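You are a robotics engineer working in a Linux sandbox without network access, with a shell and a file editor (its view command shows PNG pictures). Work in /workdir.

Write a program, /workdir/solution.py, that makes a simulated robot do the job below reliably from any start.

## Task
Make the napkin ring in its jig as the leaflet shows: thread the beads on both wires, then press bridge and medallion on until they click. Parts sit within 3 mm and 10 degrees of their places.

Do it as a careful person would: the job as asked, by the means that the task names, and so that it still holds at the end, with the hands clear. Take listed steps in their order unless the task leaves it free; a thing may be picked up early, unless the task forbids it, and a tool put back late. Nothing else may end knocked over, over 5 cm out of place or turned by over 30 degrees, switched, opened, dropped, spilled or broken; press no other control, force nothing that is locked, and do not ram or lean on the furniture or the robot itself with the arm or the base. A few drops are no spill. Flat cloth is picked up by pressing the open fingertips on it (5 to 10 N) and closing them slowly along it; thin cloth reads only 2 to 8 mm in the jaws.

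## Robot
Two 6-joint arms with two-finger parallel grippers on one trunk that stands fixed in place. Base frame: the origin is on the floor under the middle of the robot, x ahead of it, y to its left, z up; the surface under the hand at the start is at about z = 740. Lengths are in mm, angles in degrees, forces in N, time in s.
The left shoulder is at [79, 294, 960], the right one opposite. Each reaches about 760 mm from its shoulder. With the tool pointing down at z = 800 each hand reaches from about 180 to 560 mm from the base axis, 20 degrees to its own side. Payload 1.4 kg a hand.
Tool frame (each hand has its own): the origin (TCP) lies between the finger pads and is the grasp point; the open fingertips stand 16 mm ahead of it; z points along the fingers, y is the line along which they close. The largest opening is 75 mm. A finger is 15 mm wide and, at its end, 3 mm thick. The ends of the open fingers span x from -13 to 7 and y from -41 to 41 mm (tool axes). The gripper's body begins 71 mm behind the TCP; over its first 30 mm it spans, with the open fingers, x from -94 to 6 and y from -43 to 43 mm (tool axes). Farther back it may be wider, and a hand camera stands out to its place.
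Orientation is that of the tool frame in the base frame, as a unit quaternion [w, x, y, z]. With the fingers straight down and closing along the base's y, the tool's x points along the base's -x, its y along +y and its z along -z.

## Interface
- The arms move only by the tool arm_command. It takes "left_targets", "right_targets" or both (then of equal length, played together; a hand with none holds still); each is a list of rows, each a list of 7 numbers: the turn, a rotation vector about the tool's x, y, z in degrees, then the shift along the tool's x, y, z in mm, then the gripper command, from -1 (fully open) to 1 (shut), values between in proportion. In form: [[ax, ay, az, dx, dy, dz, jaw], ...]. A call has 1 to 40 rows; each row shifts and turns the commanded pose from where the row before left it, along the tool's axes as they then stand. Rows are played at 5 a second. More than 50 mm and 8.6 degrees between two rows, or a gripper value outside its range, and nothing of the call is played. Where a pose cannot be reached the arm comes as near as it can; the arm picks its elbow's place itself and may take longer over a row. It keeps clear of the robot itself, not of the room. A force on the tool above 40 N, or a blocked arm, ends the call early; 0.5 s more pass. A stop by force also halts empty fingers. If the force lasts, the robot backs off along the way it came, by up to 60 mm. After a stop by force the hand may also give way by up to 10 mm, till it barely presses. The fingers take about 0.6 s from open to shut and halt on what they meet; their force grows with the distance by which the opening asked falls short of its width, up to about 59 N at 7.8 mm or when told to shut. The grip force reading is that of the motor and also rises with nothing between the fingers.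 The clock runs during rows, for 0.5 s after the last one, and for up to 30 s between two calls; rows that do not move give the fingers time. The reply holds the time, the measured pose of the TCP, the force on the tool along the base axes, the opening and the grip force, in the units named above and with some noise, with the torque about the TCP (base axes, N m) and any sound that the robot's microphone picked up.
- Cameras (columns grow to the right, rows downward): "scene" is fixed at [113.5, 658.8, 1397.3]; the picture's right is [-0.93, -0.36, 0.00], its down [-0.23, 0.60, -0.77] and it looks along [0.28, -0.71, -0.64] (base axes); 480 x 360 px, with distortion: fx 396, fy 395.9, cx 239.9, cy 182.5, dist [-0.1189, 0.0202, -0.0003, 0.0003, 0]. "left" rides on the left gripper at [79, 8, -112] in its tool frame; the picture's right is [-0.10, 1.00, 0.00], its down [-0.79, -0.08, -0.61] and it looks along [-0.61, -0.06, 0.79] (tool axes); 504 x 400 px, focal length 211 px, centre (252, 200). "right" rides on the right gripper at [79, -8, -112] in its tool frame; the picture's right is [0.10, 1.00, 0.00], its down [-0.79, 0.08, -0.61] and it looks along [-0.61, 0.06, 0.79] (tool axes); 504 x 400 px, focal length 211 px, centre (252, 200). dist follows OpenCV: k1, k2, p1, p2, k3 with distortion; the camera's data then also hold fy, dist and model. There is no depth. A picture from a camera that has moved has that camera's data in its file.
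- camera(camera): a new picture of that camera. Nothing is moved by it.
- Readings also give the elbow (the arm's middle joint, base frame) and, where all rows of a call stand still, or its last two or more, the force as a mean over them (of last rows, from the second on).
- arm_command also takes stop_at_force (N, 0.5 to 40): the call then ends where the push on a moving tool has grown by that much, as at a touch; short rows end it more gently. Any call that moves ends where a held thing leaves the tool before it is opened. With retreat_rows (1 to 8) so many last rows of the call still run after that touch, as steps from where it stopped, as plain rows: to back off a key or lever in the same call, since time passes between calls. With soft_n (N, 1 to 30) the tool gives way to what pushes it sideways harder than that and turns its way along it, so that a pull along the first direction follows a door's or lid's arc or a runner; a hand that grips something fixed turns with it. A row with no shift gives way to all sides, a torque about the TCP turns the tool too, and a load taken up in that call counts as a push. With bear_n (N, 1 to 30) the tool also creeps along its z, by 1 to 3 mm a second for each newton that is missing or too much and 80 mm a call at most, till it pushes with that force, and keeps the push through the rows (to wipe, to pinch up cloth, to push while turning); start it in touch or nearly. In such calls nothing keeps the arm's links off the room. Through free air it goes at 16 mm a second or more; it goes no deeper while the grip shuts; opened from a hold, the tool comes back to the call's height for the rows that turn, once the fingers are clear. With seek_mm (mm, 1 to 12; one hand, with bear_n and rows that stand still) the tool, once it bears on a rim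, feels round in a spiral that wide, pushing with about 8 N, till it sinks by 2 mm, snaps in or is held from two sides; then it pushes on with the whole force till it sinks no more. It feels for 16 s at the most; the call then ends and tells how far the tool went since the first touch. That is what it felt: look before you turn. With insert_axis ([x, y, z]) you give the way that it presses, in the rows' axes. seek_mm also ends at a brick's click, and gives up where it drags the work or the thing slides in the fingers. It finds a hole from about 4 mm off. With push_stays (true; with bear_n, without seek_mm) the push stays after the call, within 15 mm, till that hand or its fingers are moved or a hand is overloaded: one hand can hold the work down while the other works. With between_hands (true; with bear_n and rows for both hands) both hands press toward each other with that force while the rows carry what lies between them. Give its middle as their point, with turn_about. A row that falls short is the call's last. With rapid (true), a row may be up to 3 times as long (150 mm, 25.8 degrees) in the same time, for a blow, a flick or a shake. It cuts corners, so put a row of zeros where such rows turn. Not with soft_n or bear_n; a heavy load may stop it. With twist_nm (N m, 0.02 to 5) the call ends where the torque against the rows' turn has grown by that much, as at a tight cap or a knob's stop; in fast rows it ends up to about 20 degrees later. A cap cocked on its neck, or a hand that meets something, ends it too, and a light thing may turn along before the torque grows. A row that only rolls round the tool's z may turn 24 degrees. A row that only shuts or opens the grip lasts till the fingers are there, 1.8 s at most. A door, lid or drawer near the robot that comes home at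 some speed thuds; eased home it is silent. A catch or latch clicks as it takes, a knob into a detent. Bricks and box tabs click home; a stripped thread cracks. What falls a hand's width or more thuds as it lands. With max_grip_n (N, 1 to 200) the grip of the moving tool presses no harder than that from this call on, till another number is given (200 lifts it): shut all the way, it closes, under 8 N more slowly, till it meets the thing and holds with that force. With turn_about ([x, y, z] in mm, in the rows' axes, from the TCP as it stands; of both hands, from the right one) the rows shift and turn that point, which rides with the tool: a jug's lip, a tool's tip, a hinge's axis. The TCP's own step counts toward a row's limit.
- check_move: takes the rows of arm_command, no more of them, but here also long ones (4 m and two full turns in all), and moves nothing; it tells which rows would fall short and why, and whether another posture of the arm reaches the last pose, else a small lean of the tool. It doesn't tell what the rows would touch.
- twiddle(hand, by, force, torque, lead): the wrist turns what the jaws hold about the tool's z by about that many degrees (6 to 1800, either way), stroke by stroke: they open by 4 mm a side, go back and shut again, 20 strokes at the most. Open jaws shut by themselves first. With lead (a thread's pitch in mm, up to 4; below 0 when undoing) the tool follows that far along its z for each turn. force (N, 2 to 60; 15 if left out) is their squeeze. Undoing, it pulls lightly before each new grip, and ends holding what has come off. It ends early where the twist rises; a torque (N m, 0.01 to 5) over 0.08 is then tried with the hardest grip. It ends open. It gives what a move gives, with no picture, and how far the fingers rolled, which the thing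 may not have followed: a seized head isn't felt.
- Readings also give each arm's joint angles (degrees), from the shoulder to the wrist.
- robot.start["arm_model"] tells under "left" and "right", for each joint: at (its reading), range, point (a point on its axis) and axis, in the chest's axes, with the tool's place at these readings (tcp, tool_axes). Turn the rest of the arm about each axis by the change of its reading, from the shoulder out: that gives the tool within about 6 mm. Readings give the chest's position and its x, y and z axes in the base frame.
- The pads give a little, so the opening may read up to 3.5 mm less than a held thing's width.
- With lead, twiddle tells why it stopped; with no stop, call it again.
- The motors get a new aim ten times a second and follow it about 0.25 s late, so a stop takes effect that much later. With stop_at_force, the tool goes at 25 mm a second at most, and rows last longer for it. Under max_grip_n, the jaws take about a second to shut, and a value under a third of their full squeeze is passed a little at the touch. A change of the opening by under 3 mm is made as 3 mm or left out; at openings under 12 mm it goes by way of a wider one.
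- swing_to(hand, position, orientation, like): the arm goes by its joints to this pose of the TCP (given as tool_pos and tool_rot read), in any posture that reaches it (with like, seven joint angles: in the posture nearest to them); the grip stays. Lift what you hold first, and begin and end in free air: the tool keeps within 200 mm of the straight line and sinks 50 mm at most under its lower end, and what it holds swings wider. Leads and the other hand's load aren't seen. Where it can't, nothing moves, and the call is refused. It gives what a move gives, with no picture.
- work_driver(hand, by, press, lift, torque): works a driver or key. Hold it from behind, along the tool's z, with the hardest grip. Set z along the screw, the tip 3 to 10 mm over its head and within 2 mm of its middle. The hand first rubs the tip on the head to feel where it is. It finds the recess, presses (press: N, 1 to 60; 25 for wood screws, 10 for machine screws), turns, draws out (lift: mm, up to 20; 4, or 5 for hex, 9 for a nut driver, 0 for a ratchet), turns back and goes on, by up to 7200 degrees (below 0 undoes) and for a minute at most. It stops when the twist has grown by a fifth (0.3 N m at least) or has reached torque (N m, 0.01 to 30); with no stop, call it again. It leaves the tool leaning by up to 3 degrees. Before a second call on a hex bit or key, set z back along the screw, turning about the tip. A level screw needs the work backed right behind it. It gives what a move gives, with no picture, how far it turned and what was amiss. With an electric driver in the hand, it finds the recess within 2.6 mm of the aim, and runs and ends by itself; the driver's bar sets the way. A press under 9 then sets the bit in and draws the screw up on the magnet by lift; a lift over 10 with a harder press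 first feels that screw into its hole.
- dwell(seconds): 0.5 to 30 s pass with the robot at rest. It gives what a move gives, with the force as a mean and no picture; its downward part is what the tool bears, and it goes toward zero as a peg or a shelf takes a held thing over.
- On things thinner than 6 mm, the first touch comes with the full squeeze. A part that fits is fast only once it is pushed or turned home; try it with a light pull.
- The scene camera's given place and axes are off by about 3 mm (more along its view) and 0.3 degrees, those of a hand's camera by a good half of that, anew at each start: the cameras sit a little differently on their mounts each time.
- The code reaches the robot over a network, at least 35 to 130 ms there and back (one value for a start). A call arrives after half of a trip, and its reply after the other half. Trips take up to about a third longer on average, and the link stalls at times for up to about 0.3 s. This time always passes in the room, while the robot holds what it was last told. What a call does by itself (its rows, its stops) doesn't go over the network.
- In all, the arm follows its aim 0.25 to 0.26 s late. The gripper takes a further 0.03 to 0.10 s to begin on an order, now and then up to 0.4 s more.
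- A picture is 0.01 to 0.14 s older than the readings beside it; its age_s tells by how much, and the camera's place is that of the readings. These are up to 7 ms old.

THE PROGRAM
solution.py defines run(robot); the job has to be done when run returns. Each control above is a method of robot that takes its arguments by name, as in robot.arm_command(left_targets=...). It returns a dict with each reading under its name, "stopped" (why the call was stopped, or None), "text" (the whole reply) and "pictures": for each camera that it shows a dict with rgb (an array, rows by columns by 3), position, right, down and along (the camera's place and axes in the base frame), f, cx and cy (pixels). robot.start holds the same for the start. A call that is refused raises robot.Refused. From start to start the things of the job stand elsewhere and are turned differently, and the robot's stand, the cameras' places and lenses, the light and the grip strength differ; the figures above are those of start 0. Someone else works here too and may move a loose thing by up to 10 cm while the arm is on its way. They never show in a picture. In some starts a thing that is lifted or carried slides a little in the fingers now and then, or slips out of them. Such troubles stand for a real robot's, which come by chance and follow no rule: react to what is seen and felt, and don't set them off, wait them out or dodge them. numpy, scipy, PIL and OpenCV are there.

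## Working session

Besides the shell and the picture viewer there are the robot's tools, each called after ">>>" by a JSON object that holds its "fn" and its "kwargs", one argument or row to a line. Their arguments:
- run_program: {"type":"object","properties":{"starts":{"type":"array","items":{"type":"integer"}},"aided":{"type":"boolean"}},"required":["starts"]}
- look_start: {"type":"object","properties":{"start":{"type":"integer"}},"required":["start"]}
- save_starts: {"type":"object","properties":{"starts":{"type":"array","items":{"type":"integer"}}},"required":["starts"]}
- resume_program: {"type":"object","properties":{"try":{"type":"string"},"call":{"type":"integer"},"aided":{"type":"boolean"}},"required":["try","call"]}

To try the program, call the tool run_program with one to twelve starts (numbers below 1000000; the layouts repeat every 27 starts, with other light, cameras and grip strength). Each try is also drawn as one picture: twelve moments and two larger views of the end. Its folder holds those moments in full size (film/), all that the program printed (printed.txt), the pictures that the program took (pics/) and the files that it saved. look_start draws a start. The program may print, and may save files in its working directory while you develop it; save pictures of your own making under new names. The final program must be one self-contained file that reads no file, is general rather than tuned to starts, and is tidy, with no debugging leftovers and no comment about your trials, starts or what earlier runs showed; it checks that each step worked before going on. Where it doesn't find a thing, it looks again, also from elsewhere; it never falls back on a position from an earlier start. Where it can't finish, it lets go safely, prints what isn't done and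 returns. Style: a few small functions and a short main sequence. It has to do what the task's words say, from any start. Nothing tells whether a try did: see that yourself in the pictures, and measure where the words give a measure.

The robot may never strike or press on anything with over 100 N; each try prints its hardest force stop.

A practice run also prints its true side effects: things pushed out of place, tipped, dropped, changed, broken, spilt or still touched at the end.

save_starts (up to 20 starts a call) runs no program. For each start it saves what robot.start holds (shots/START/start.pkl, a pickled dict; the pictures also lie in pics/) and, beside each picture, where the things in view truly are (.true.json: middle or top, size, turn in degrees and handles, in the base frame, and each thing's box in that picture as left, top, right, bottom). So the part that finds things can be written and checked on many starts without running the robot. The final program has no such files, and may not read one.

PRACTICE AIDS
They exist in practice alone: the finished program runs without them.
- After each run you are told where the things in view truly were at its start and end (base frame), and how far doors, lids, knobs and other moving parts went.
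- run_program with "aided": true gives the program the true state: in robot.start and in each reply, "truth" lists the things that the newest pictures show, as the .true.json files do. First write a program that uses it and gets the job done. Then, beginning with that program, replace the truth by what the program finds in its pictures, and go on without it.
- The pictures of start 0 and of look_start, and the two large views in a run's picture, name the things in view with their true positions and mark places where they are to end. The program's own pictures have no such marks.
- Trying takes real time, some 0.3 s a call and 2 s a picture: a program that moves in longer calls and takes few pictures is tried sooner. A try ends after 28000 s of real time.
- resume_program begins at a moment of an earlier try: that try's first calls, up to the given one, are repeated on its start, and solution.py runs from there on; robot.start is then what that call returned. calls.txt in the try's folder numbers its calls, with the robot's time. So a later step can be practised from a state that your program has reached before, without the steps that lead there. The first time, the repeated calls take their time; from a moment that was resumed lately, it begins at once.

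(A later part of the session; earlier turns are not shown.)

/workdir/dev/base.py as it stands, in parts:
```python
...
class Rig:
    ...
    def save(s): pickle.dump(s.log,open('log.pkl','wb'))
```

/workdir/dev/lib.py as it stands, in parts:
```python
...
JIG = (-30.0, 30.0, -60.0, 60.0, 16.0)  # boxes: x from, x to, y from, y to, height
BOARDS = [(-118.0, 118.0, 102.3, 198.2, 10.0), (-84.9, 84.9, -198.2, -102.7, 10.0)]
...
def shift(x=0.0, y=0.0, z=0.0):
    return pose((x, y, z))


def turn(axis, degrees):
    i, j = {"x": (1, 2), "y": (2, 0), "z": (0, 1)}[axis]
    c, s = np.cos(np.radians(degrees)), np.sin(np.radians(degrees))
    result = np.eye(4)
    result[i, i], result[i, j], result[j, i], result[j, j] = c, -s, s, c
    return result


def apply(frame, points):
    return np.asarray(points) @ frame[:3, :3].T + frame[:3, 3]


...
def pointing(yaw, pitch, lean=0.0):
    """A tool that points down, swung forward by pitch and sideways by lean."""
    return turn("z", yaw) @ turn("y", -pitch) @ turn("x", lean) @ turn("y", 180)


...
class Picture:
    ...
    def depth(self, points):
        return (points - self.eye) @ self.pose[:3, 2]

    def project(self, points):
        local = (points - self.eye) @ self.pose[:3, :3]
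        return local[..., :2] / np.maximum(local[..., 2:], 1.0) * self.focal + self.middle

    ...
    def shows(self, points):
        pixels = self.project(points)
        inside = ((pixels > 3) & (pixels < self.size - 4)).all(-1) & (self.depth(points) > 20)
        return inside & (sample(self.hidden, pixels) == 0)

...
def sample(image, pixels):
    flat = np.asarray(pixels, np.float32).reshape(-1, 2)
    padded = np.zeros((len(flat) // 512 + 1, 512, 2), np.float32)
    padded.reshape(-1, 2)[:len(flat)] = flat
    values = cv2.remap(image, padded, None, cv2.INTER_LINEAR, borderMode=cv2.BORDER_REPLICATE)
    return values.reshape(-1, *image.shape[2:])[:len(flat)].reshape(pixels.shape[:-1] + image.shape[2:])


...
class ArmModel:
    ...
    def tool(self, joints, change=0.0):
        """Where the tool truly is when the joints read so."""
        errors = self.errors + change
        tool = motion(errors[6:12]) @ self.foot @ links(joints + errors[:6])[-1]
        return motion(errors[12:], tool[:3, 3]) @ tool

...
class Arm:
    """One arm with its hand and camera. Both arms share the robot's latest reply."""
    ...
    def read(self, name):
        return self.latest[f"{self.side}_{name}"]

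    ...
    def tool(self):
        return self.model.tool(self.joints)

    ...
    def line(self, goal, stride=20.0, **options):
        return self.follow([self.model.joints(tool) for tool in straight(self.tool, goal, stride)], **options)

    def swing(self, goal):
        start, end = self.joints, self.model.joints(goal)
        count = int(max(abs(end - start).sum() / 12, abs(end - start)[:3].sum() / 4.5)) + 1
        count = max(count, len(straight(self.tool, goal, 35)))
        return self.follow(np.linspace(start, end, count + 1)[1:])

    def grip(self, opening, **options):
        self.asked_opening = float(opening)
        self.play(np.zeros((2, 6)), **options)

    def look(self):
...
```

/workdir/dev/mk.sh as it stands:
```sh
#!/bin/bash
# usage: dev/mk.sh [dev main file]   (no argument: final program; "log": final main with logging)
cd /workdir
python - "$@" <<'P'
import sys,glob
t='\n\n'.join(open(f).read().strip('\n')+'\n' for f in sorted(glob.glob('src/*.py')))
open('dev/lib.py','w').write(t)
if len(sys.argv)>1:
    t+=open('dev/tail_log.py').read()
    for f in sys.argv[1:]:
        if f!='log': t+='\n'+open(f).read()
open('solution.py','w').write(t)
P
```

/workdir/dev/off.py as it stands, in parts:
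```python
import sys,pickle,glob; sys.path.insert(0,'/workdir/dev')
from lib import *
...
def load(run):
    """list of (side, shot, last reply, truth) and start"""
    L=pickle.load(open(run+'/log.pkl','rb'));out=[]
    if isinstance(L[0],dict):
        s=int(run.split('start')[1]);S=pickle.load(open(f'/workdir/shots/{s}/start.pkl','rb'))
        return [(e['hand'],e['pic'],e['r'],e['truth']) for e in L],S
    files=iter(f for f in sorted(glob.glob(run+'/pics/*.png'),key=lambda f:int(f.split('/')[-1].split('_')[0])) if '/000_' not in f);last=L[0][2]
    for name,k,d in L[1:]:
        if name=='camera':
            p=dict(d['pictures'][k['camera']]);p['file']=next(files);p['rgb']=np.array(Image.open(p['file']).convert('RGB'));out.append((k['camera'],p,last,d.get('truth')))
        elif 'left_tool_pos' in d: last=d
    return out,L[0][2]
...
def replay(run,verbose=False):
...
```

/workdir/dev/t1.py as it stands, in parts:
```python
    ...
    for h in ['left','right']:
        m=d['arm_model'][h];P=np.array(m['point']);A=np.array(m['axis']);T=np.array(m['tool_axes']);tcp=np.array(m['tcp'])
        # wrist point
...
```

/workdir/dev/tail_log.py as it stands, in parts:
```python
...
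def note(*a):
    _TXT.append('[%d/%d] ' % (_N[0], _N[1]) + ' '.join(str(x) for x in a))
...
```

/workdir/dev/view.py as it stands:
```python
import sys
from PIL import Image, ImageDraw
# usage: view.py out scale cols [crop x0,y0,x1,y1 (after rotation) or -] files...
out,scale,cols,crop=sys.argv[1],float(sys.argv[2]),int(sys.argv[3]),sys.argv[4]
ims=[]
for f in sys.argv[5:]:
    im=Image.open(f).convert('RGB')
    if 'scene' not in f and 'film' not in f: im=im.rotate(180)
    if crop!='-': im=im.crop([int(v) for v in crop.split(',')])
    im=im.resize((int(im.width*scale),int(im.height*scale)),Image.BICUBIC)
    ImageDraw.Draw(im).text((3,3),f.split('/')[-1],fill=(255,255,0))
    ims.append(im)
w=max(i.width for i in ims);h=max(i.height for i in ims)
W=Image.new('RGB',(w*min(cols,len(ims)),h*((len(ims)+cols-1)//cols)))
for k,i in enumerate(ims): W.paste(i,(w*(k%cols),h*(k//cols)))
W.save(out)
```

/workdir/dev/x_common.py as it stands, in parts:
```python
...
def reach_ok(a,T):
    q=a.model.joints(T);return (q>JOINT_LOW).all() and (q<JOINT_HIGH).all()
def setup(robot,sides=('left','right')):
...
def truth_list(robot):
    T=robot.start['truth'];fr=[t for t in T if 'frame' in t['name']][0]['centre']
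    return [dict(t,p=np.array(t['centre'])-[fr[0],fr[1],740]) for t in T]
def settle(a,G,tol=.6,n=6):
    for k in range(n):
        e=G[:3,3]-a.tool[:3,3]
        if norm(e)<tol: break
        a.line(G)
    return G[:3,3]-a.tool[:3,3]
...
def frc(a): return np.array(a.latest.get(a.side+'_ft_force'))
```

```bash
cd /workdir && cat runs/010_start1/notes.txt | tr -s ' '; ls runs/010_start1/pics/*.png | xargs -n1 basename | tr '\n' ' '
```

```text
[9/15] True [-31.1 -23.86 148.67]
[9/15] bead [ 61. 107. 17.] True
[16/23] [ 0.32 -0.32 0.61] [-0.1 0.1 1.7]
[17/25] open 15.3 57.0 [ 2.1 -1.8 2. ]
[17/26] H [ 2.21 -0.58 10.24]
[27/38] hover [ -4.45 -8.23 -19.21] [ 1.7 -1.1 0.2]
[28/41] 0 True [ 4.4 37.86 107.44] [1.4 0. 0.4] 15.3
[29/42] -3 True [ 4.4 37.86 107.44] [ 2.1 -0.5 -0.6] 15.3
[30/43] -6 True [ 4.4 37.86 107.44] [ 0.7 -0.2 0. ] 15.3
[31/45] -10 True [ 4.4 37.86 107.34] [ 1.3 -0.4 -0.6] 15.3
[32/46] -20 True [ 4.31 37.86 107.34] [ 1. -0.9 -0.1] 15.3
[33/47] -30 True [ 4.31 37.86 107.34] [ 0.8 -0.2 -0.3] 15.3
[34/48] -40 True [ 4.31 37.86 107.34] [ 1. -0.5 -0.6] 15.3
[35/49] -52 True [ 4.31 37.86 107.34] [ 1. -0.6 0.8] 15.3
[37/55] [('brass ring frame', [525.0, 50.0, 785.0], 0)]
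[37/55] bead [-80. -16. 7.] True
[51/70] [ -78.81 -48.75 -111.32] [ 1.4 -0.4 0.4]
[52/72] open 0.0 39.5 [-2.6 0.8 0. ]
[52/73] H [ 92.89 -80.73 90.69]
[61/84] hover [ 2.03 -0.06 0.35] [0.3 0.1 0.3]
[62/87] 0 True [-3.3 31.69 82.38] [ 4.3 -1.7 0.5] 0.0
[63/88] -3 True [-0.25 30.61 81.8 ] [ 1.5 -1.4 0.8] 0.0
[64/89] -6 True [-0.88 30.36 80.19] [ 5.2 -2.2 0.1] 0.0
[65/91] -10 True [ 3.15 29.02 75.75] [-2.7 -0.1 -0.6] 0.0
[66/92] arm_command STOP stopped in row 4 (left hand): the force on the tool changed by as much as was asked; the commanded pose now lies on the row's line, as far along as the tool got []
[66/92] -20 False [-3.15 31.89 63.87] [ 7.5 -2.1 1.3] 0.0
[68/99] [('brass ring frame', [525.0, 50.0, 785.0], 0)]
[68/99] bead [-95. 31. 7.] True
[82/114] [ -2.46 4.8 -54.1 ] [13.2 10.3 1.2]
[83/116] open 0.0 43.6 [12.8 11. 1. ]
[83/117] H [32.8 3.88 55.6 ]
[92/128] hover [ 87.18 -32.74 29.35] [ 7.7 20.1 -17.6]
[93/131] 0 True [-94.51 70.61 61.14] [ 7.5 21.1 -18.1] 0.0
[94/132] -3 True [-94.51 70.61 61.14] [ 8.3 20.8 -17.6] 0.0
[95/133] -6 True [-94.32 70.45 61.16] [ 8. 20.5 -17.1] 0.0
[96/135] -10 True [-94.22 70.45 61.16] [ 8.9 19.9 -17.6] 0.0
[97/136] -20 True [-94.22 70.45 61.16] [ 7.9 20.9 -17.8] 0.0
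[98/137] -24 True [-94.11 70.35 61.07] [ 7.4 21.1 -17.4] 0.0
[100/143] [('brass ring frame', [525.0, 50.0, 785.0], 0)]
[100/143] bead [75. 56. 7.] True
[115/159] [ 153.45 0.7 -110.77] [ 8. 19.9 -18.2]
[116/161] open 0.0 43.4 [ 9.5 18.6 -16.8]
[116/162] H [-93.06 68.53 161.17]
[118/165] arm_command STOP stopped in row 5 (left hand): the force on the tool passed its limit at 40 N (the readings are from after the stop) (hand on the other arm); the commanded pose is now the measured one []
[119/166] arm_command STOP stopped in row 5 (left hand): the force on the tool passed its limit at 40 N (the readings are from after the stop) (hand on the other arm); the commanded pose is now the measured one []
[125/173] hover [ 1.49 -0.85 0.17] [26.6 23.7 -5.4]
[126/176] arm_command STOP stopped in row 1 (left hand): the force on the tool changed by as much as was asked (hand on the other arm); the commanded pose now lies on the row's line, as far along as the tool got []
[126/176] 0 False [ 0.36 43.85 85.71] [ 1.9 0.7 -0.9] 0.0
[128/183] [('brass ring frame', [525.0, 50.0, 785.0], 0)]
000_left.png 000_right.png 000_scene.png 006_right.png 008_right.png 011_right.png 016_left.png 018_left.png 021_left.png 027_left.png 031_left.png 033_left.png 036_left.png 041_left.png 049_left.png 050_right.png 055_right.png 062_left.png 063_right.png 065_right.png 067_right.png 073_left.png 085_left.png 087_left.png 090_left.png 094_left.png 102_left.png 103_right.png 107_right.png 111_right.png 112_left.png 113_right.png 115_right.png 117_right.png 123_left.png 135_left.png 137_left.png 139_left.png 143_left.png 150_left.png 151_right.png 156_right.png 160_left.png 161_right.png 163_right.png 165_right.png 171_left.png 184_left.png 186_left.png 188_left.png 191_left.png 199_left.png 200_right.png 202_right.png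 203_left.png 204_right.png 206_right.png 208_right.png 
```

```bash
cd /workdir && python dev/view.py v/a.png 2 3 140,110,370,300 runs/010_start1/pics/0{27,31,33,36,49}_left.png runs/010_start1/pics/050_right.png
```

```text
(no output)
```

View /workdir/v/a.png

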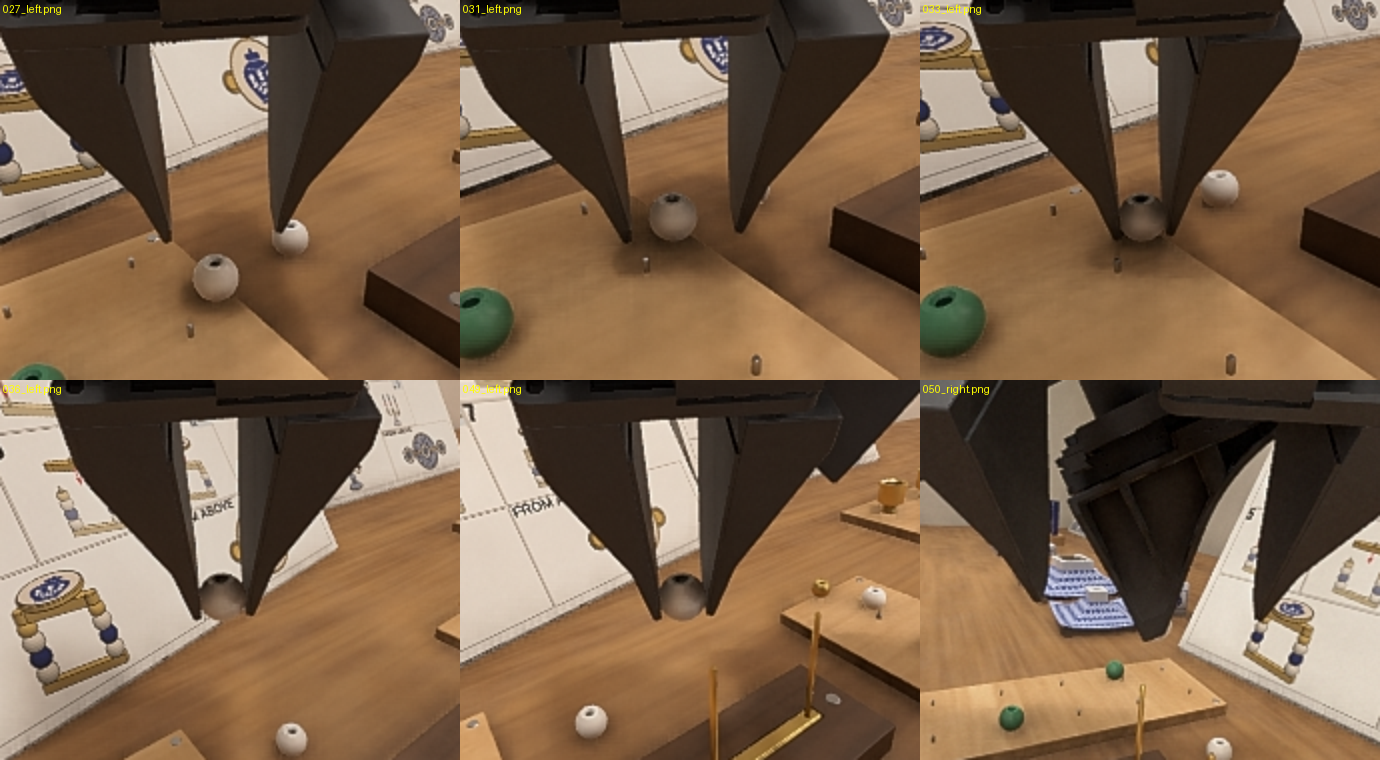

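```bash
cd /workdir
cat > dev/x2.py <<'E'
def near(robot,p):
    fr=[t for t in robot.start['truth'] if 'frame' in t['name']][0]['centre']
    L=[(np.array(t['centre'])-[fr[0],fr[1],740],t['name'],t['tilt'],t['yaw']) for t in robot.truth]
    return [l for l in L if norm(l[0]-p)<45]
def main(robot):
    A=setup(robot,('left',));a=A['left'];T=truth_list(robot)
    beads=[t['p'] for t in T if 'bead' in t['name'] and 'green' not in t['name'] and t['p'][1]>-20]
    for k,(p,off) in enumerate(zip(beads,[(0,0),(1.5,0),(0,-2.5),(0,0)])):
        R=pointing(-30,28);H=np.array([1.,0,11.2]);G=shift(*(p-R[:3,:3]@H))@R
        note('bead',p,reach_ok(a,G))
        a.line(shift(z=130-a.tool[2,3])@a.tool);a.swing(shift(z=110)@G);a.grip(36);a.line(shift(z=25)@G);a.look();settle(a,shift(z=12)@G);a.line(G,4);note(settle(a,G,.8,3),frc(a));a.look()
        a.grip(0);note('open',a.read('opening'),a.read('grip_force'),frc(a));a.look();H=apply(inv(a.tool),p);note('H',H);H[1]=0
        a.line(shift(z=110)@G);a.look()
        W=shift(*(np.array([off[0],30+off[1],79+7])-R[:3,:3]@H))@R
        a.swing(shift(z=20)@W);a.line(shift(z=6)@W);a.look();note('hover',settle(a,shift(z=2.5)@W,.5),frc(a));a.look();note(apply(a.tool,H),near(robot,(0,30,85)))
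        for dz in (-1,-4,-7,-10,-20,-30,-40,-52):
            dz=max(dz,-52+14*k);ok=a.line(shift(z=dz)@W,3,stop_at_force=6);note(dz,ok,apply(a.tool,H),frc(a),a.read('opening'))
            if not ok or dz==-7: a.look();note(near(robot,(0,30,80)))
            if not ok or dz==-52+14*k: break
        a.look();a.grip(30);a.look();a.line(shift(z=25)@W);a.look()
        note(near(robot,(0,30,50)))
E
dev/mk.sh dev/x_common.py dev/x2.py
```

```text
(no output)
```

>>> {"fn": "run_program", "kwargs": {
  "starts": [1],
  "aided": true
}}

```text
start 1: the program ran to its end; ended at 138 s after 153 calls; force stops 0; side effects: none; picture: runs/011_start1/film.png
truly, at the start (base frame, mm): white bead middle [572.0, -111.0, 757.0], turned -135.0 degrees; white bead middle [586.0, 157.0, 757.0], turned -117.0 degrees; blue bead middle [516.0, -99.0, 757.0], turned 65.0 degrees; blue bead middle [445.0, 34.0, 747.0], turned 141.0 degrees; white bead middle [430.0, 81.0, 747.0], turned -119.0 degrees; white bead middle [600.0, 106.0, 747.0], turned 70.0 degrees; gold bead middle [349.0, -94.0, 745.0], turned -163.0 degrees; gold bead middle [608.0, -97.0, 755.0], turned 108.0 degrees; brass bridge middle [425.0, 136.0, 746.0], turned -176.0 degrees; jar medallion middle [351.0, -35.0, 746.0], turned -167.0 degrees; brass ring frame middle [525.0, 50.0, 785.0], turned -90.0 degrees; green bead middle [477.0, 176.0, 757.0], turned 180.0 degrees; drip pan middle [598.0, -315.0, 758.0], turned 180.0 degrees; green bead middle [573.0, 224.0, 757.0], turned 180.0 degrees
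truly, at the end (base frame, mm): white bead middle [572.0, -111.0, 757.0], turned -135.0 degrees; white bead middle [525.0, 79.0, 765.0], turned -116.0 degrees; blue bead middle [516.0, -99.0, 757.0], turned 65.0 degrees; blue bead middle [525.0, 79.0, 779.0], turned 140.0 degrees; white bead middle [525.0, 80.0, 793.0], turned -124.0 degrees; white bead middle [525.0, 80.0, 807.0], turned 71.0 degrees; gold bead middle [349.0, -94.0, 745.0], turned -163.0 degrees; gold bead middle [608.0, -97.0, 755.0], turned 108.0 degrees; brass bridge middle [425.0, 136.0, 746.0], turned -176.0 degrees; jar medallion middle [351.0, -35.0, 746.0], turned -167.0 degrees; brass ring frame middle [525.0, 49.0, 785.0], turned -90.0 degrees; green bead middle [477.0, 176.0, 757.0], turned 180.0 degrees; green bead middle [573.0, 224.0, 757.0], turned 180.0 degrees; leaflet middle [816.0, 101.0, 873.0], turned -77.0 degrees; small roof middle [620.0, 403.0, 762.0], turned -95.0 degrees; drip pan middle [598.0, -315.0, 758.0], turned 180.0 degrees
```

```bash
cd /workdir && cat runs/011_start1/notes.txt | tr -s ' ' | sed 's/array//g'| cut -c1-260; ls runs/011_start1/pics/*.png | xargs -n1 basename | tr '\n' ' '
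```

```text
[5/8] bead [ 61. 107. 17.] True
[12/16] [-0.64 -0.12 -0.18] [-3.4 0.4 0.7]
[13/18] open 15.3 57.0 [ 0.9 -0.6 -0.3]
[13/19] H [ 2.35 -0.44 10.26]
[22/30] hover [ 1.01 -0.12 0.06] [ 0.6 0.5 -0.4]
[22/31] [-0.87 30.54 88.12] [(([-1., 30., 88.]), 'white bead', 0, -116.0)]
[23/32] -1 True [ 0.51 29.17 85.97] [-3.8 2.7 -0.2] 15.3
[24/33] -4 True [ 0.2 30.59 81.97] [-2.3 0.9 1.1] 15.3
[25/34] -7 True [ 0.09 30.48 77.42] [ 5.2 -1.8 -0.5] 15.3
[25/35] [(([-1., 29., 77.]), 'white bead', 0, -116.0)]
[26/36] arm_command STOP stopped in row 1 (left hand): the force on the tool changed by as much as was asked; the commanded pose now lies on the row's line, as far along as the tool got []
[26/36] -10 False [-0.01 30.12 75.86] [ 1.8 -0.8 -0.1] 15.3
[26/37] [(([ 0., 29., 76.]), 'white bead', 0, -116.0)]
[28/42] [(([ 0., 29., 25.]), 'white bead', 0, -117.0), (([ 0., -1., 45.]), 'brass ring frame', 0, -90.0)]
[28/42] bead [-80. -16. 7.] True
[36/51] [-0.11 0.61 -0.33] [-1.8 0.9 1. ]
[37/53] open 15.6 56.8 [-1.1 1.6 0.4]
[37/54] H [ 1.25 0.98 10.91]
[45/64] hover [ 0.08 0.2 -0.26] [ 1.1 -0.6 0.5]
[45/65] [ 1.43 30.33 88.35] [(([ 1., 30., 88.]), 'blue bead', 0, 140.0)]
[46/66] -1 True [ 1.12 30.29 83.89] [-2.1 1.5 0.4] 15.6
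[47/67] -4 True [ 0.49 30.35 82.23] [ 0.8 -1. 0.9] 15.6
[48/68] -7 True [ 2.15 30.45 79.22] [-0.1 -0.8 1.1] 15.6
[48/69] [(([ 2., 30., 79.]), 'blue bead', 0, 140.0)]
[49/70] -10 True [ 1.67 29.36 76.16] [-3.7 1.9 1.2] 15.6
[50/71] -20 True [ 2.14 29.82 66.48] [ 0.1 -0.2 0.6] 15.6
[51/72] -30 True [ 1. 29.73 56.2 ] [ 0.4 0.3 -0.2] 15.6
[52/73] -38 True [ 1.9 29.65 47.33] [-0.3 0.2 1.8] 15.6
[54/78] [(([ 0., 30., 25.]), 'white bead', 0, -117.0), (([ 0., 30., 39.]), 'blue bead', 0, 139.0), (([ 0., 0., 45.]), 'brass ring frame', 0, -90.0)]
[54/78] bead [-95. 31. 7.] True
[67/92] [-0.14 -0.37 0.15] [-0.4 0.4 0.7]
[68/94] open 15.3 56.7 [ 0.8 -0.2 2.3]
[68/95] H [ 0.69 -0.96 10.63]
[77/106] hover [ 1.14 -0.58 1.61] [ 2.2 -0.8 -1.3]
[77/107] [-0.56 29.65 86.3 ] [(([-1., 30., 86.]), 'white bead', 0, -118.0)]
[78/108] -1 True [-0.68 27.52 85.54] [-2.7 2.5 -0.6] 15.3
[79/109] -4 True [ 1.11 27.36 85.19] [-2.7 1.6 1.1] 15.3
[80/110] -7 True [ 2.26 27.87 79.18] [-0.4 0.7 1.6] 15.3
[80/111] [(([ 1., 29., 39.]), 'blue bead', 2, 139.0), (([ 3., 29., 80.]), 'white bead', 1, -119.0)]
[81/112] -10 True [-1.49 28.34 74.46] [-1.6 1. -0.4] 15.3
[82/113] -20 True [-1.39 28.43 66.73] [0.1 0.6 1.6] 15.3
[83/114] -24 True [ 0.17 28.59 60.63] [-0.3 0.9 0.8] 15.3
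[85/119] [(([-1., 29., 25.]), 'white bead', 0, -116.0), (([ 0., 29., 39.]), 'blue bead', 0, 140.0), (([ 0., 30., 53.]), 'white bead', 0, -124.0), (([ 0., -1., 45.]), 'brass ring frame', 0, -90.0)]
[85/119] bead [75. 56. 7.] True
[93/128] [ 0.04 -0.52 -0.44] [-1. -0.6 0.7]
[94/130] open 15.3 57.2 [-0.7 0.2 0.5]
[94/131] H [ 0.91 -0.58 11.53]
[103/142] hover [0.08 0.1 0.31] [ 0.6 0. -1.4]
[103/143] [-0.54 29.24 87.62] [(([ 0., 30., 53.]), 'white bead', 0, -124.0), (([ 0., 29., 87.]), 'white bead', 0, 70.0)]
[104/144] -1 True [ 1.26 29.32 88.95] [0.2 0.5 0.1] 15.0
[105/145] -4 True [-0.22 30.98 82.63] [ 0.2 -0.3 0.4] 15.0
[106/146] -7 True [-1.21 29.19 77.54] [-3.5 2.5 1.4] 15.0
[106/147] [(([ 0., 29., 39.]), 'blue bead', 0, 140.0), (([ 0., 30., 53.]), 'white bead', 0, -124.0), (([-1., 29., 78.]), 'white bead', 0, 70.0)]
[107/148] -10 True [-0.13 29.63 76.11] [-2.4 0.7 -1.7] 15.0
[109/153] [(([ 0., 29., 25.]), 'white bead', 0, -116.0), (([ 0., 29., 39.]), 'blue bead', 0, 140.0), (([ 0., 30., 53.]), 'white bead', 0, -124.0), (([ 0., 30., 67.]), 'white bead', 0, 71.0), (([ 0., -1., 45.]), 'brass ring frame', 0, -90.0)]
000_left.png 000_right.png 000_scene.png 006_left.png 008_left.png 011_left.png 017_left.png 021_left.png 023_left.png 026_left.png 029_left.png 037_left.png 042_left.png 044_left.png 045_left.png 047_left.png 049_left.png 055_left.png 061_left.png 063_left.png 065_left.png 069_left.png 075_left.png 080_left.png 086_left.png 088_left.png 090_left.png 096_left.png 107_left.png 110_left.png 112_left.png 116_left.png 123_left.png 128_left.png 132_left.png 135_left.png 137_left.png 143_left.png 148_left.png 151_left.png 153_left.png 156_left.png 164_left.png 169_left.png 171_left.png 173_left.png 175_left.png 
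```

```bash
cd /workdir
cat > /tmp/a.py <<'E'
import sys,time; sys.path.insert(0,'/workdir/dev')
from off import *
import json,warnings; warnings.simplefilter('ignore')
def level(x,y):
    z=np.zeros(np.shape(x))
    for x0,x1,y0,y1,t in [JIG,*BOARDS]: z=np.where((x>x0)&(x<x1)&(y>y0)&(y<y1),t,z)
    return z
ims=[]
for run in sorted(glob.glob('runs/008_*'))[:6]:
    P,M,S=replay(run)
    x,y=np.meshgrid(np.arange(240,-260,-1.),np.arange(270,-270,-1.),indexing='ij');pl=np.dstack([x,y,level(x,y)+7]);st=[]
    for p in P:
        c=sample(p.log,p.project(pl));ok=p.shows(pl)&(p.depth(pl)<450)
        w=np.median(c[ok&(abs(x)<150)&(abs(y)<220)&(pl[...,2]<8)],0);c=c-w;c[~ok]=np.nan;st.append(c)
    f=np.nanmedian(st,0);ims.append(np.clip(np.exp(np.nan_to_num(f,nan=-3))*[160,112,72],0,255).astype(np.uint8))
Image.fromarray(np.vstack([np.hstack(ims[:3]),np.hstack(ims[3:])])).save('v/a.png')
for s in range(27):
    T=json.load(open(glob.glob(f'shots/{s}/pics/*scene*true.json')[0]));T=T if isinstance(T,list) else T['things']
    T=pickle.load(open(f'shots/{s}/start.pkl','rb')).get('truth') or T
    allT=[t for f in glob.glob(f'shots/{s}/pics/*true.json') for t in (lambda j:j if isinstance(j,list) else j['things'])(json.load(open(f)))]
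    fr=[t for t in allT if 'frame' in t['name']][0]['centre'];lf={(tuple(np.array(t['centre'])-[fr[0],fr[1],740]),t['yaw'],tuple(t['size'])) for t in allT if 'leaflet' in t['name']}
    print(s,fr[:2],[(np.array(a),b) for a,b,c in lf],max(t['centre'][0]-fr[0] for t in allT if any(k in t['name'] for k in('bead','bridge','medal'))))
print([ (j['range']) for j in S['arm_model']['left']['joints']] if 'joints' in S['arm_model']['left'] else S['arm_model']['left'])
E
python /tmp/a.py
```

```text
0 [475.0, 50.0] [] 112.0
1 [525.0, 50.0] [] 83.0
2 [525.0, -50.0] [] 101.0
3 [475.0, 100.0] [] 133.0
4 [475.0, 100.0] [] 138.0
5 [475.0, -50.0] [] 132.0
6 [525.0, 100.0] [] 99.0
7 [475.0, 100.0] [] 137.0
8 [475.0, 50.0] [] 121.0
9 [475.0, -50.0] [] 110.0
10 [475.0, 50.0] [] 136.0
11 [475.0, 0.0] [] 130.0
12 [575.0, 50.0] [] 92.0
13 [475.0, -50.0] [] 116.0
14 [475.0, 50.0] [] 125.0
15 [475.0, 50.0] [] 125.0
16 [525.0, 50.0] [(array([240.,  37., 133.]), -98.0)] 81.0
17 [475.0, 100.0] [] 134.0
18 [475.0, -50.0] [] 154.0
19 [525.0, 50.0] [] 130.0
20 [475.0, 0.0] [] 108.0
21 [475.0, 0.0] [] 143.0
22 [475.0, -100.0] [] 120.0
23 [475.0, -50.0] [] 128.0
24 [475.0, -100.0] [] 88.0
25 [525.0, 50.0] [] 139.0
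26 [475.0, 0.0] [] 104.0
{'at': [34.33, 21.62, 0.0, 81.27, 77.15, 90.21, 34.18], 'range': [[-148.0, 173.0], [-88.0, 118.0], [0.0, 0.0], [2.0, 175.0], [-88.0, 88.0], [2.0, 178.0], [-118.0, 118.0]], 'point': [[60.0, 300.0, -40.9], [76.5, 288.7, 0.0], [76.5, 288.7, 0.0], [156.8, 233.8, 245.4], [365.1, 91.6, 249.3], [397.7, 69.4, 175.2], [365.1, 91.8, 140.0]], 'axis': [[0.0, 0.0, -1.0], [0.564, 0.8258, 0.0], [0.0, 0.0, 0.0], [0.564, 0.8258, 0.0], [0.564, 0.8258, 0.0], [0.8258, -0.564, -0.0007], [-0.0015, -0.0035, 1.0]], 'slides': [False, False, False, False, False, False, False], 'tcp': [321.3, 92.3, 8.9], 'tool_axes': [[-1.0, 0.0026, -0.0015], [0.0026, 1.0, 0.0035], [0.0015, 0.0035, -1.0]]}
```

View /workdir/v/a.png

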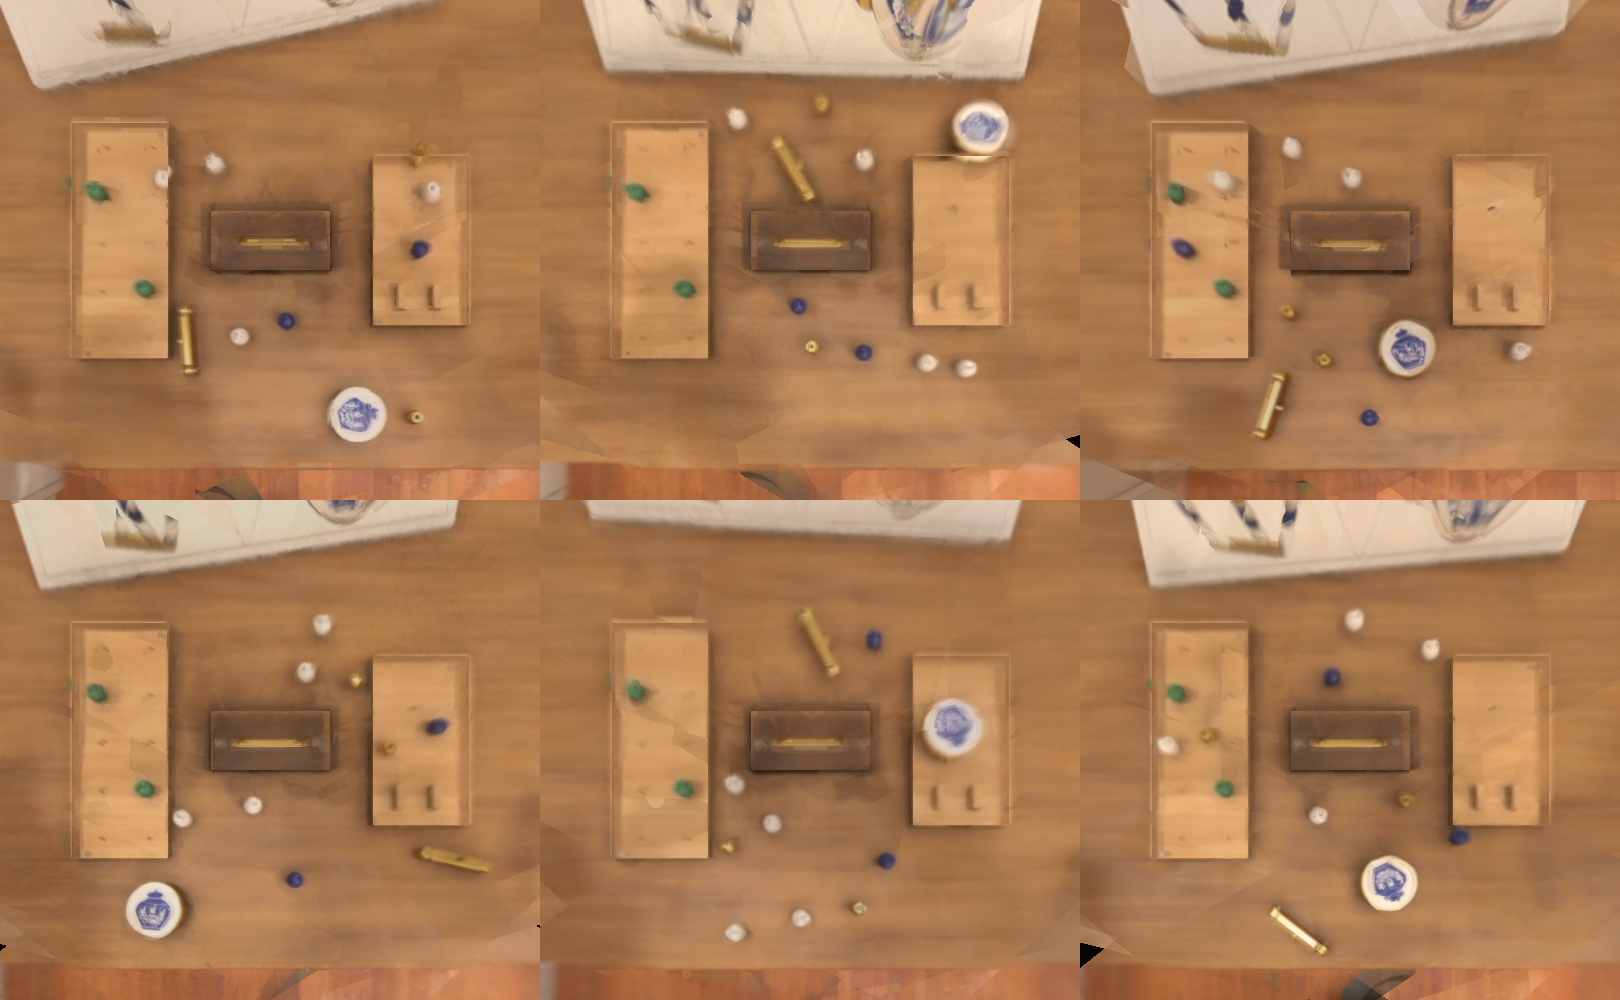

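```bash
cd /workdir && cat > /tmp/a.py <<'E'
import sys,time; sys.path.insert(0,'/workdir/dev')
from off import *
import json,warnings; warnings.simplefilter('ignore')
def level(x,y):
    z=np.zeros(np.shape(x))
    for x0,x1,y0,y1,t in [JIG,*BOARDS]: z=np.where((x>x0)&(x<x1)&(y>y0)&(y<y1),t,z)
    return z
ims=[]
for k,run in enumerate(sorted(glob.glob('runs/008_*'))):
    P,M,S=replay(run)
    x,y=np.meshgrid(np.arange(200,-230,-1.),np.arange(240,-240,-1.),indexing='ij');pl=np.dstack([x,y,level(x,y)+7]);st=[]
    for p in P:
        c=sample(p.log,p.project(pl));ok=p.shows(pl)&(p.depth(pl)<450)
        w=np.median(c[ok&(abs(x)<150)&(abs(y)<220)&(pl[...,2]<8)],0);c=c-w
        c=np.dstack([c[...,1]-c[...,0],c[...,2]-c[...,0],c[...,0],(c[...,1]-c[...,0])-.42*(c[...,2]-c[...,0])]);c[~ok]=np.nan;st.append(c)
    f=np.nan_to_num(np.nanmedian(st,0))
    fr=[t for t in S['truth'] if 'frame' in t['name']][0]['centre'];seen={}
    for p in P:
        for t in p.truth:
            if 'bead' in t['name'] or 'bridge' in t['name']: seen[tuple(t['centre'])]=t['name']
    g=cv2.blur(f,(7,7))
    print(run,w,' '.join('%s%s'%(n[:3],g[int(200-(c[0]-fr[0])),int(240-(c[1]-fr[1]))]) for c,n in sorted(seen.items(),key=lambda a:a[1])[::2]))
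    if k in(0,4,5): ims.append(np.vstack([np.clip(f[...,0]*400+50,0,255),np.clip(f[...,3]*600+50,0,255)]).astype(np.uint8))
Image.fromarray(np.hstack(ims)).save('v/a.png')
E
python /tmp/a.py
```

```text
runs/008_start1 [5.16 4.86 4.46] blu[ 0.24  1.   -0.84 -0.18] bra[0.14 0.05 0.25 0.11] gol[ 0.   -0.22  0.03  0.1 ] gre[ 0.61  0.7  -0.53  0.32] whi[0.23 0.55 0.32 0.  ] whi[ 0.23  0.56  0.31 -0.  ]
runs/008_start10 [4.87 4.54 4.15] blu[ 0.3   1.1  -0.79 -0.16] bra[ 0.07 -0.14  0.16  0.13] gol[ 0.07 -0.13  0.15  0.13] gre[ 0.64  0.72 -0.53  0.34] whi[0.22 0.51 0.31 0.01] whi[0.23 0.52 0.33 0.01]
runs/008_start12 [5.14 4.82 4.39] blu[ 0.3   1.1  -0.74 -0.16] bra[0.15 0.23 0.06 0.05] gol[ 0.1  -0.06  0.06  0.13] gre[ 0.64  0.74 -0.61  0.33] whi[0.24 0.56 0.31 0.  ] whi[0.24 0.57 0.29 0.  ]
runs/008_start13 [5.27 4.94 4.52] blu[ 0.23  0.95 -0.82 -0.17] bra[ 0.04 -0.2   0.    0.13] gol[0.17 0.15 0.24 0.11] gre[ 0.66  0.75 -0.6   0.35] whi[0.26 0.6  0.33 0.01] whi[0.25 0.56 0.29 0.01]
runs/008_start2 [5.21 4.89 4.46] blu[ 0.27  1.02 -0.73 -0.16] bra[ 0.08 -0.1   0.14  0.12] gol[0.18 0.24 0.13 0.08] gre[ 0.63  0.71 -0.58  0.33] whi[0.27 0.62 0.29 0.01] whi[0.25 0.59 0.25 0.  ]
runs/008_start22 [5.11 4.79 4.38] blu[ 0.27  1.01 -0.78 -0.15] bra[0.26 0.5  0.4  0.06] gol[ 0.04 -0.19 -0.07  0.13] gre[ 0.66  0.73 -0.57  0.35] whi[0.23 0.53 0.37 0.01] whi[0.25 0.55 0.32 0.01]
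runs/008_start25 [5.   4.74 4.35] blu[ 0.31  1.11 -1.04 -0.17] bra[0.21 0.43 0.26 0.04] gol[ 0.07 -0.11  0.02  0.11] gre[ 0.65  0.74 -0.59  0.35] whi[0.22 0.51 0.25 0.  ] whi[0.22 0.53 0.28 0.  ]
runs/008_start26 [5.1  4.81 4.44] blu[ 0.31  1.11 -0.69 -0.16] bra[ 0.09 -0.05  0.16  0.12] gol[0.18 0.15 0.08 0.11] gre[ 0.65  0.74 -0.57  0.34] whi[0.25 0.56 0.31 0.01] whi[0.26 0.58 0.32 0.01]
runs/008_start3 [5.17 4.88 4.47] blu[ 0.28  0.99 -0.56 -0.13] bra[0.19 0.25 0.31 0.09] gol[0.17 0.14 0.11 0.11] gre[ 0.63  0.7  -0.57  0.33] whi[0.23 0.54 0.33 0.  ] whi[0.24 0.55 0.35 0.01]
```

View /workdir/v/a.png

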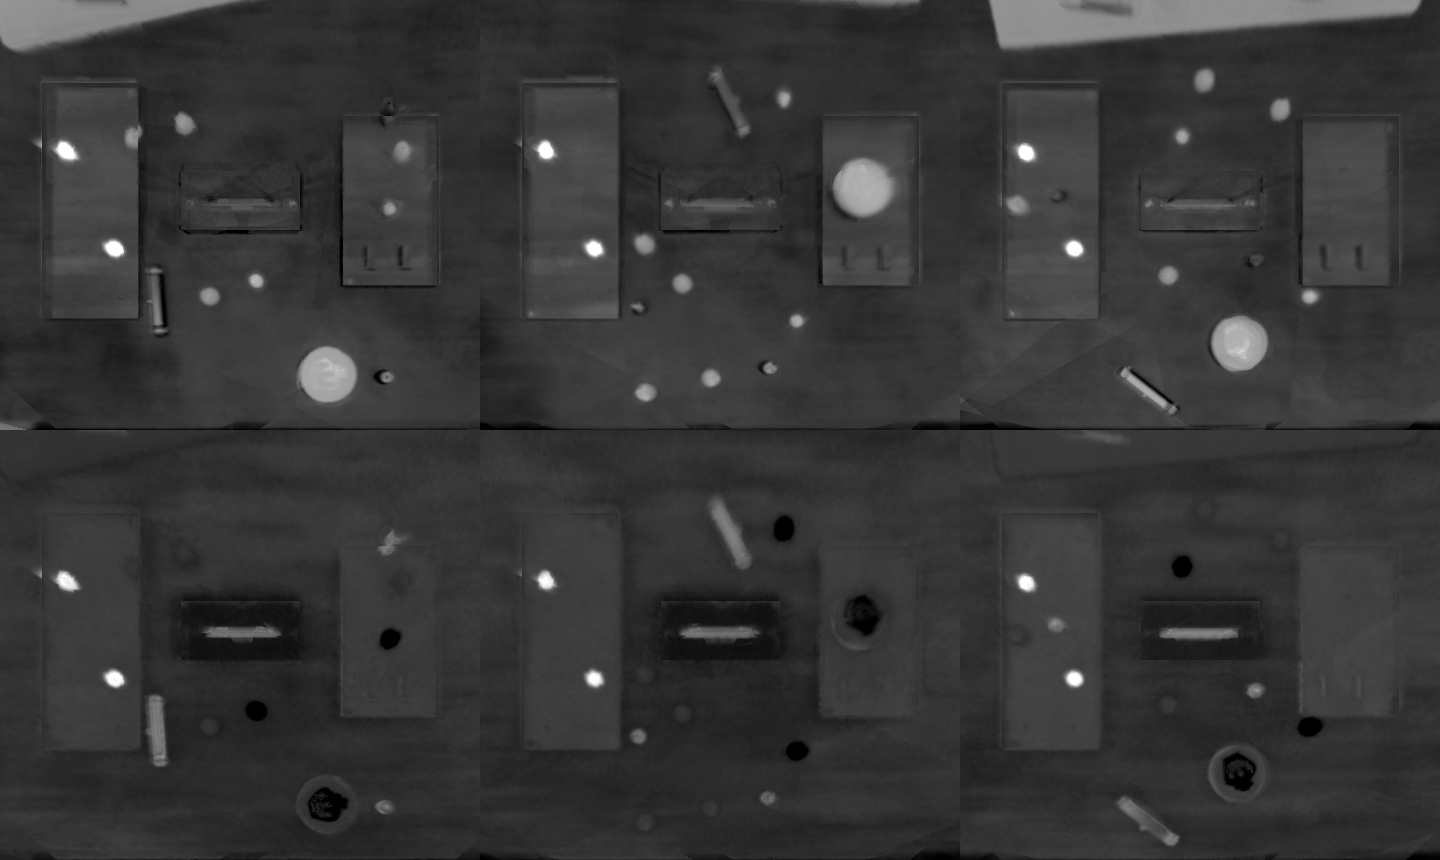

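```bash
cd /workdir && cat > /tmp/a.py <<'E'
import sys,time; sys.path.insert(0,'/workdir/dev')
from off import *
def ortho(p,T,half,res,hy=None):
    hy=hy or half;u,v=np.meshgrid(np.arange(half,-half,-res),np.arange(hy,-hy,-res),indexing='ij');pl=apply(T,np.dstack([u,v,0*u]))
    return np.clip(cv2.remap(p.raw,p.project(pl).astype(np.float32),None,cv2.INTER_CUBIC),0,255)
def crop(p,c,half,n=260):
    u=p.project(c);s=half*p.focal/p.depth(c);g=np.dstack(np.meshgrid(np.linspace(s,-s,n),np.linspace(s,-s,n)))+u
    return cv2.remap(p.raw,g.astype(np.float32),None,cv2.INTER_CUBIC)
B=[];Md=[]
for run in sorted(glob.glob('runs/008_*'))+sorted(glob.glob('runs/005_*'))+['runs/011_start1']:
    P,M,S=replay(run);fr=[t for p in P for t in p.truth if 'frame' in t['name']][0]['centre']
    for p in P:
        for t in p.truth:
            c=np.array(t['centre'])-[fr[0],fr[1],740]
            if 'bridge' in t['name'] and p.shows(c+np.array([[30,0,0],[-30,0,0],[0,30,0],[0,-30,0]])).all(): B.append((p.depth(c),crop(p,c,44,390),run))
            if 'medal' in t['name'] and t['tilt']<2 and p.shows(c+np.array([[30,0,0],[-30,0,0],[0,30,0],[0,-30,0]])).all(): Md.append((norm(p.eye-c)**2/(p.eye-c)[2],ortho(p,shift(*c)@shift(z=6)@turn('z',t['yaw']+90),39,.2),run))
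B.sort(key=lambda b:b[0]);Md.sort(key=lambda b:b[0]);print([(round(b[0]),b[2][5:]) for b in B[:8]+Md[:4]])
Image.fromarray(np.vstack([np.hstack([b[1] for b in B[:4]]),np.hstack([b[1] for b in B[4:8]]),np.hstack([b[1] for b in Md[:4]])]).astype(np.uint8)).save('v/a.png')
E
python /tmp/a.py
```

```text
[(114, '011_start1'), (114, '011_start1'), (124, '011_start1'), (174, '005_start11'), (190, '005_start0'), (191, '005_start11'), (191, '005_start0'), (192, '005_start0'), (228, '005_start7'), (229, '005_start11'), (231, '005_start0'), (231, '005_start11')]
```

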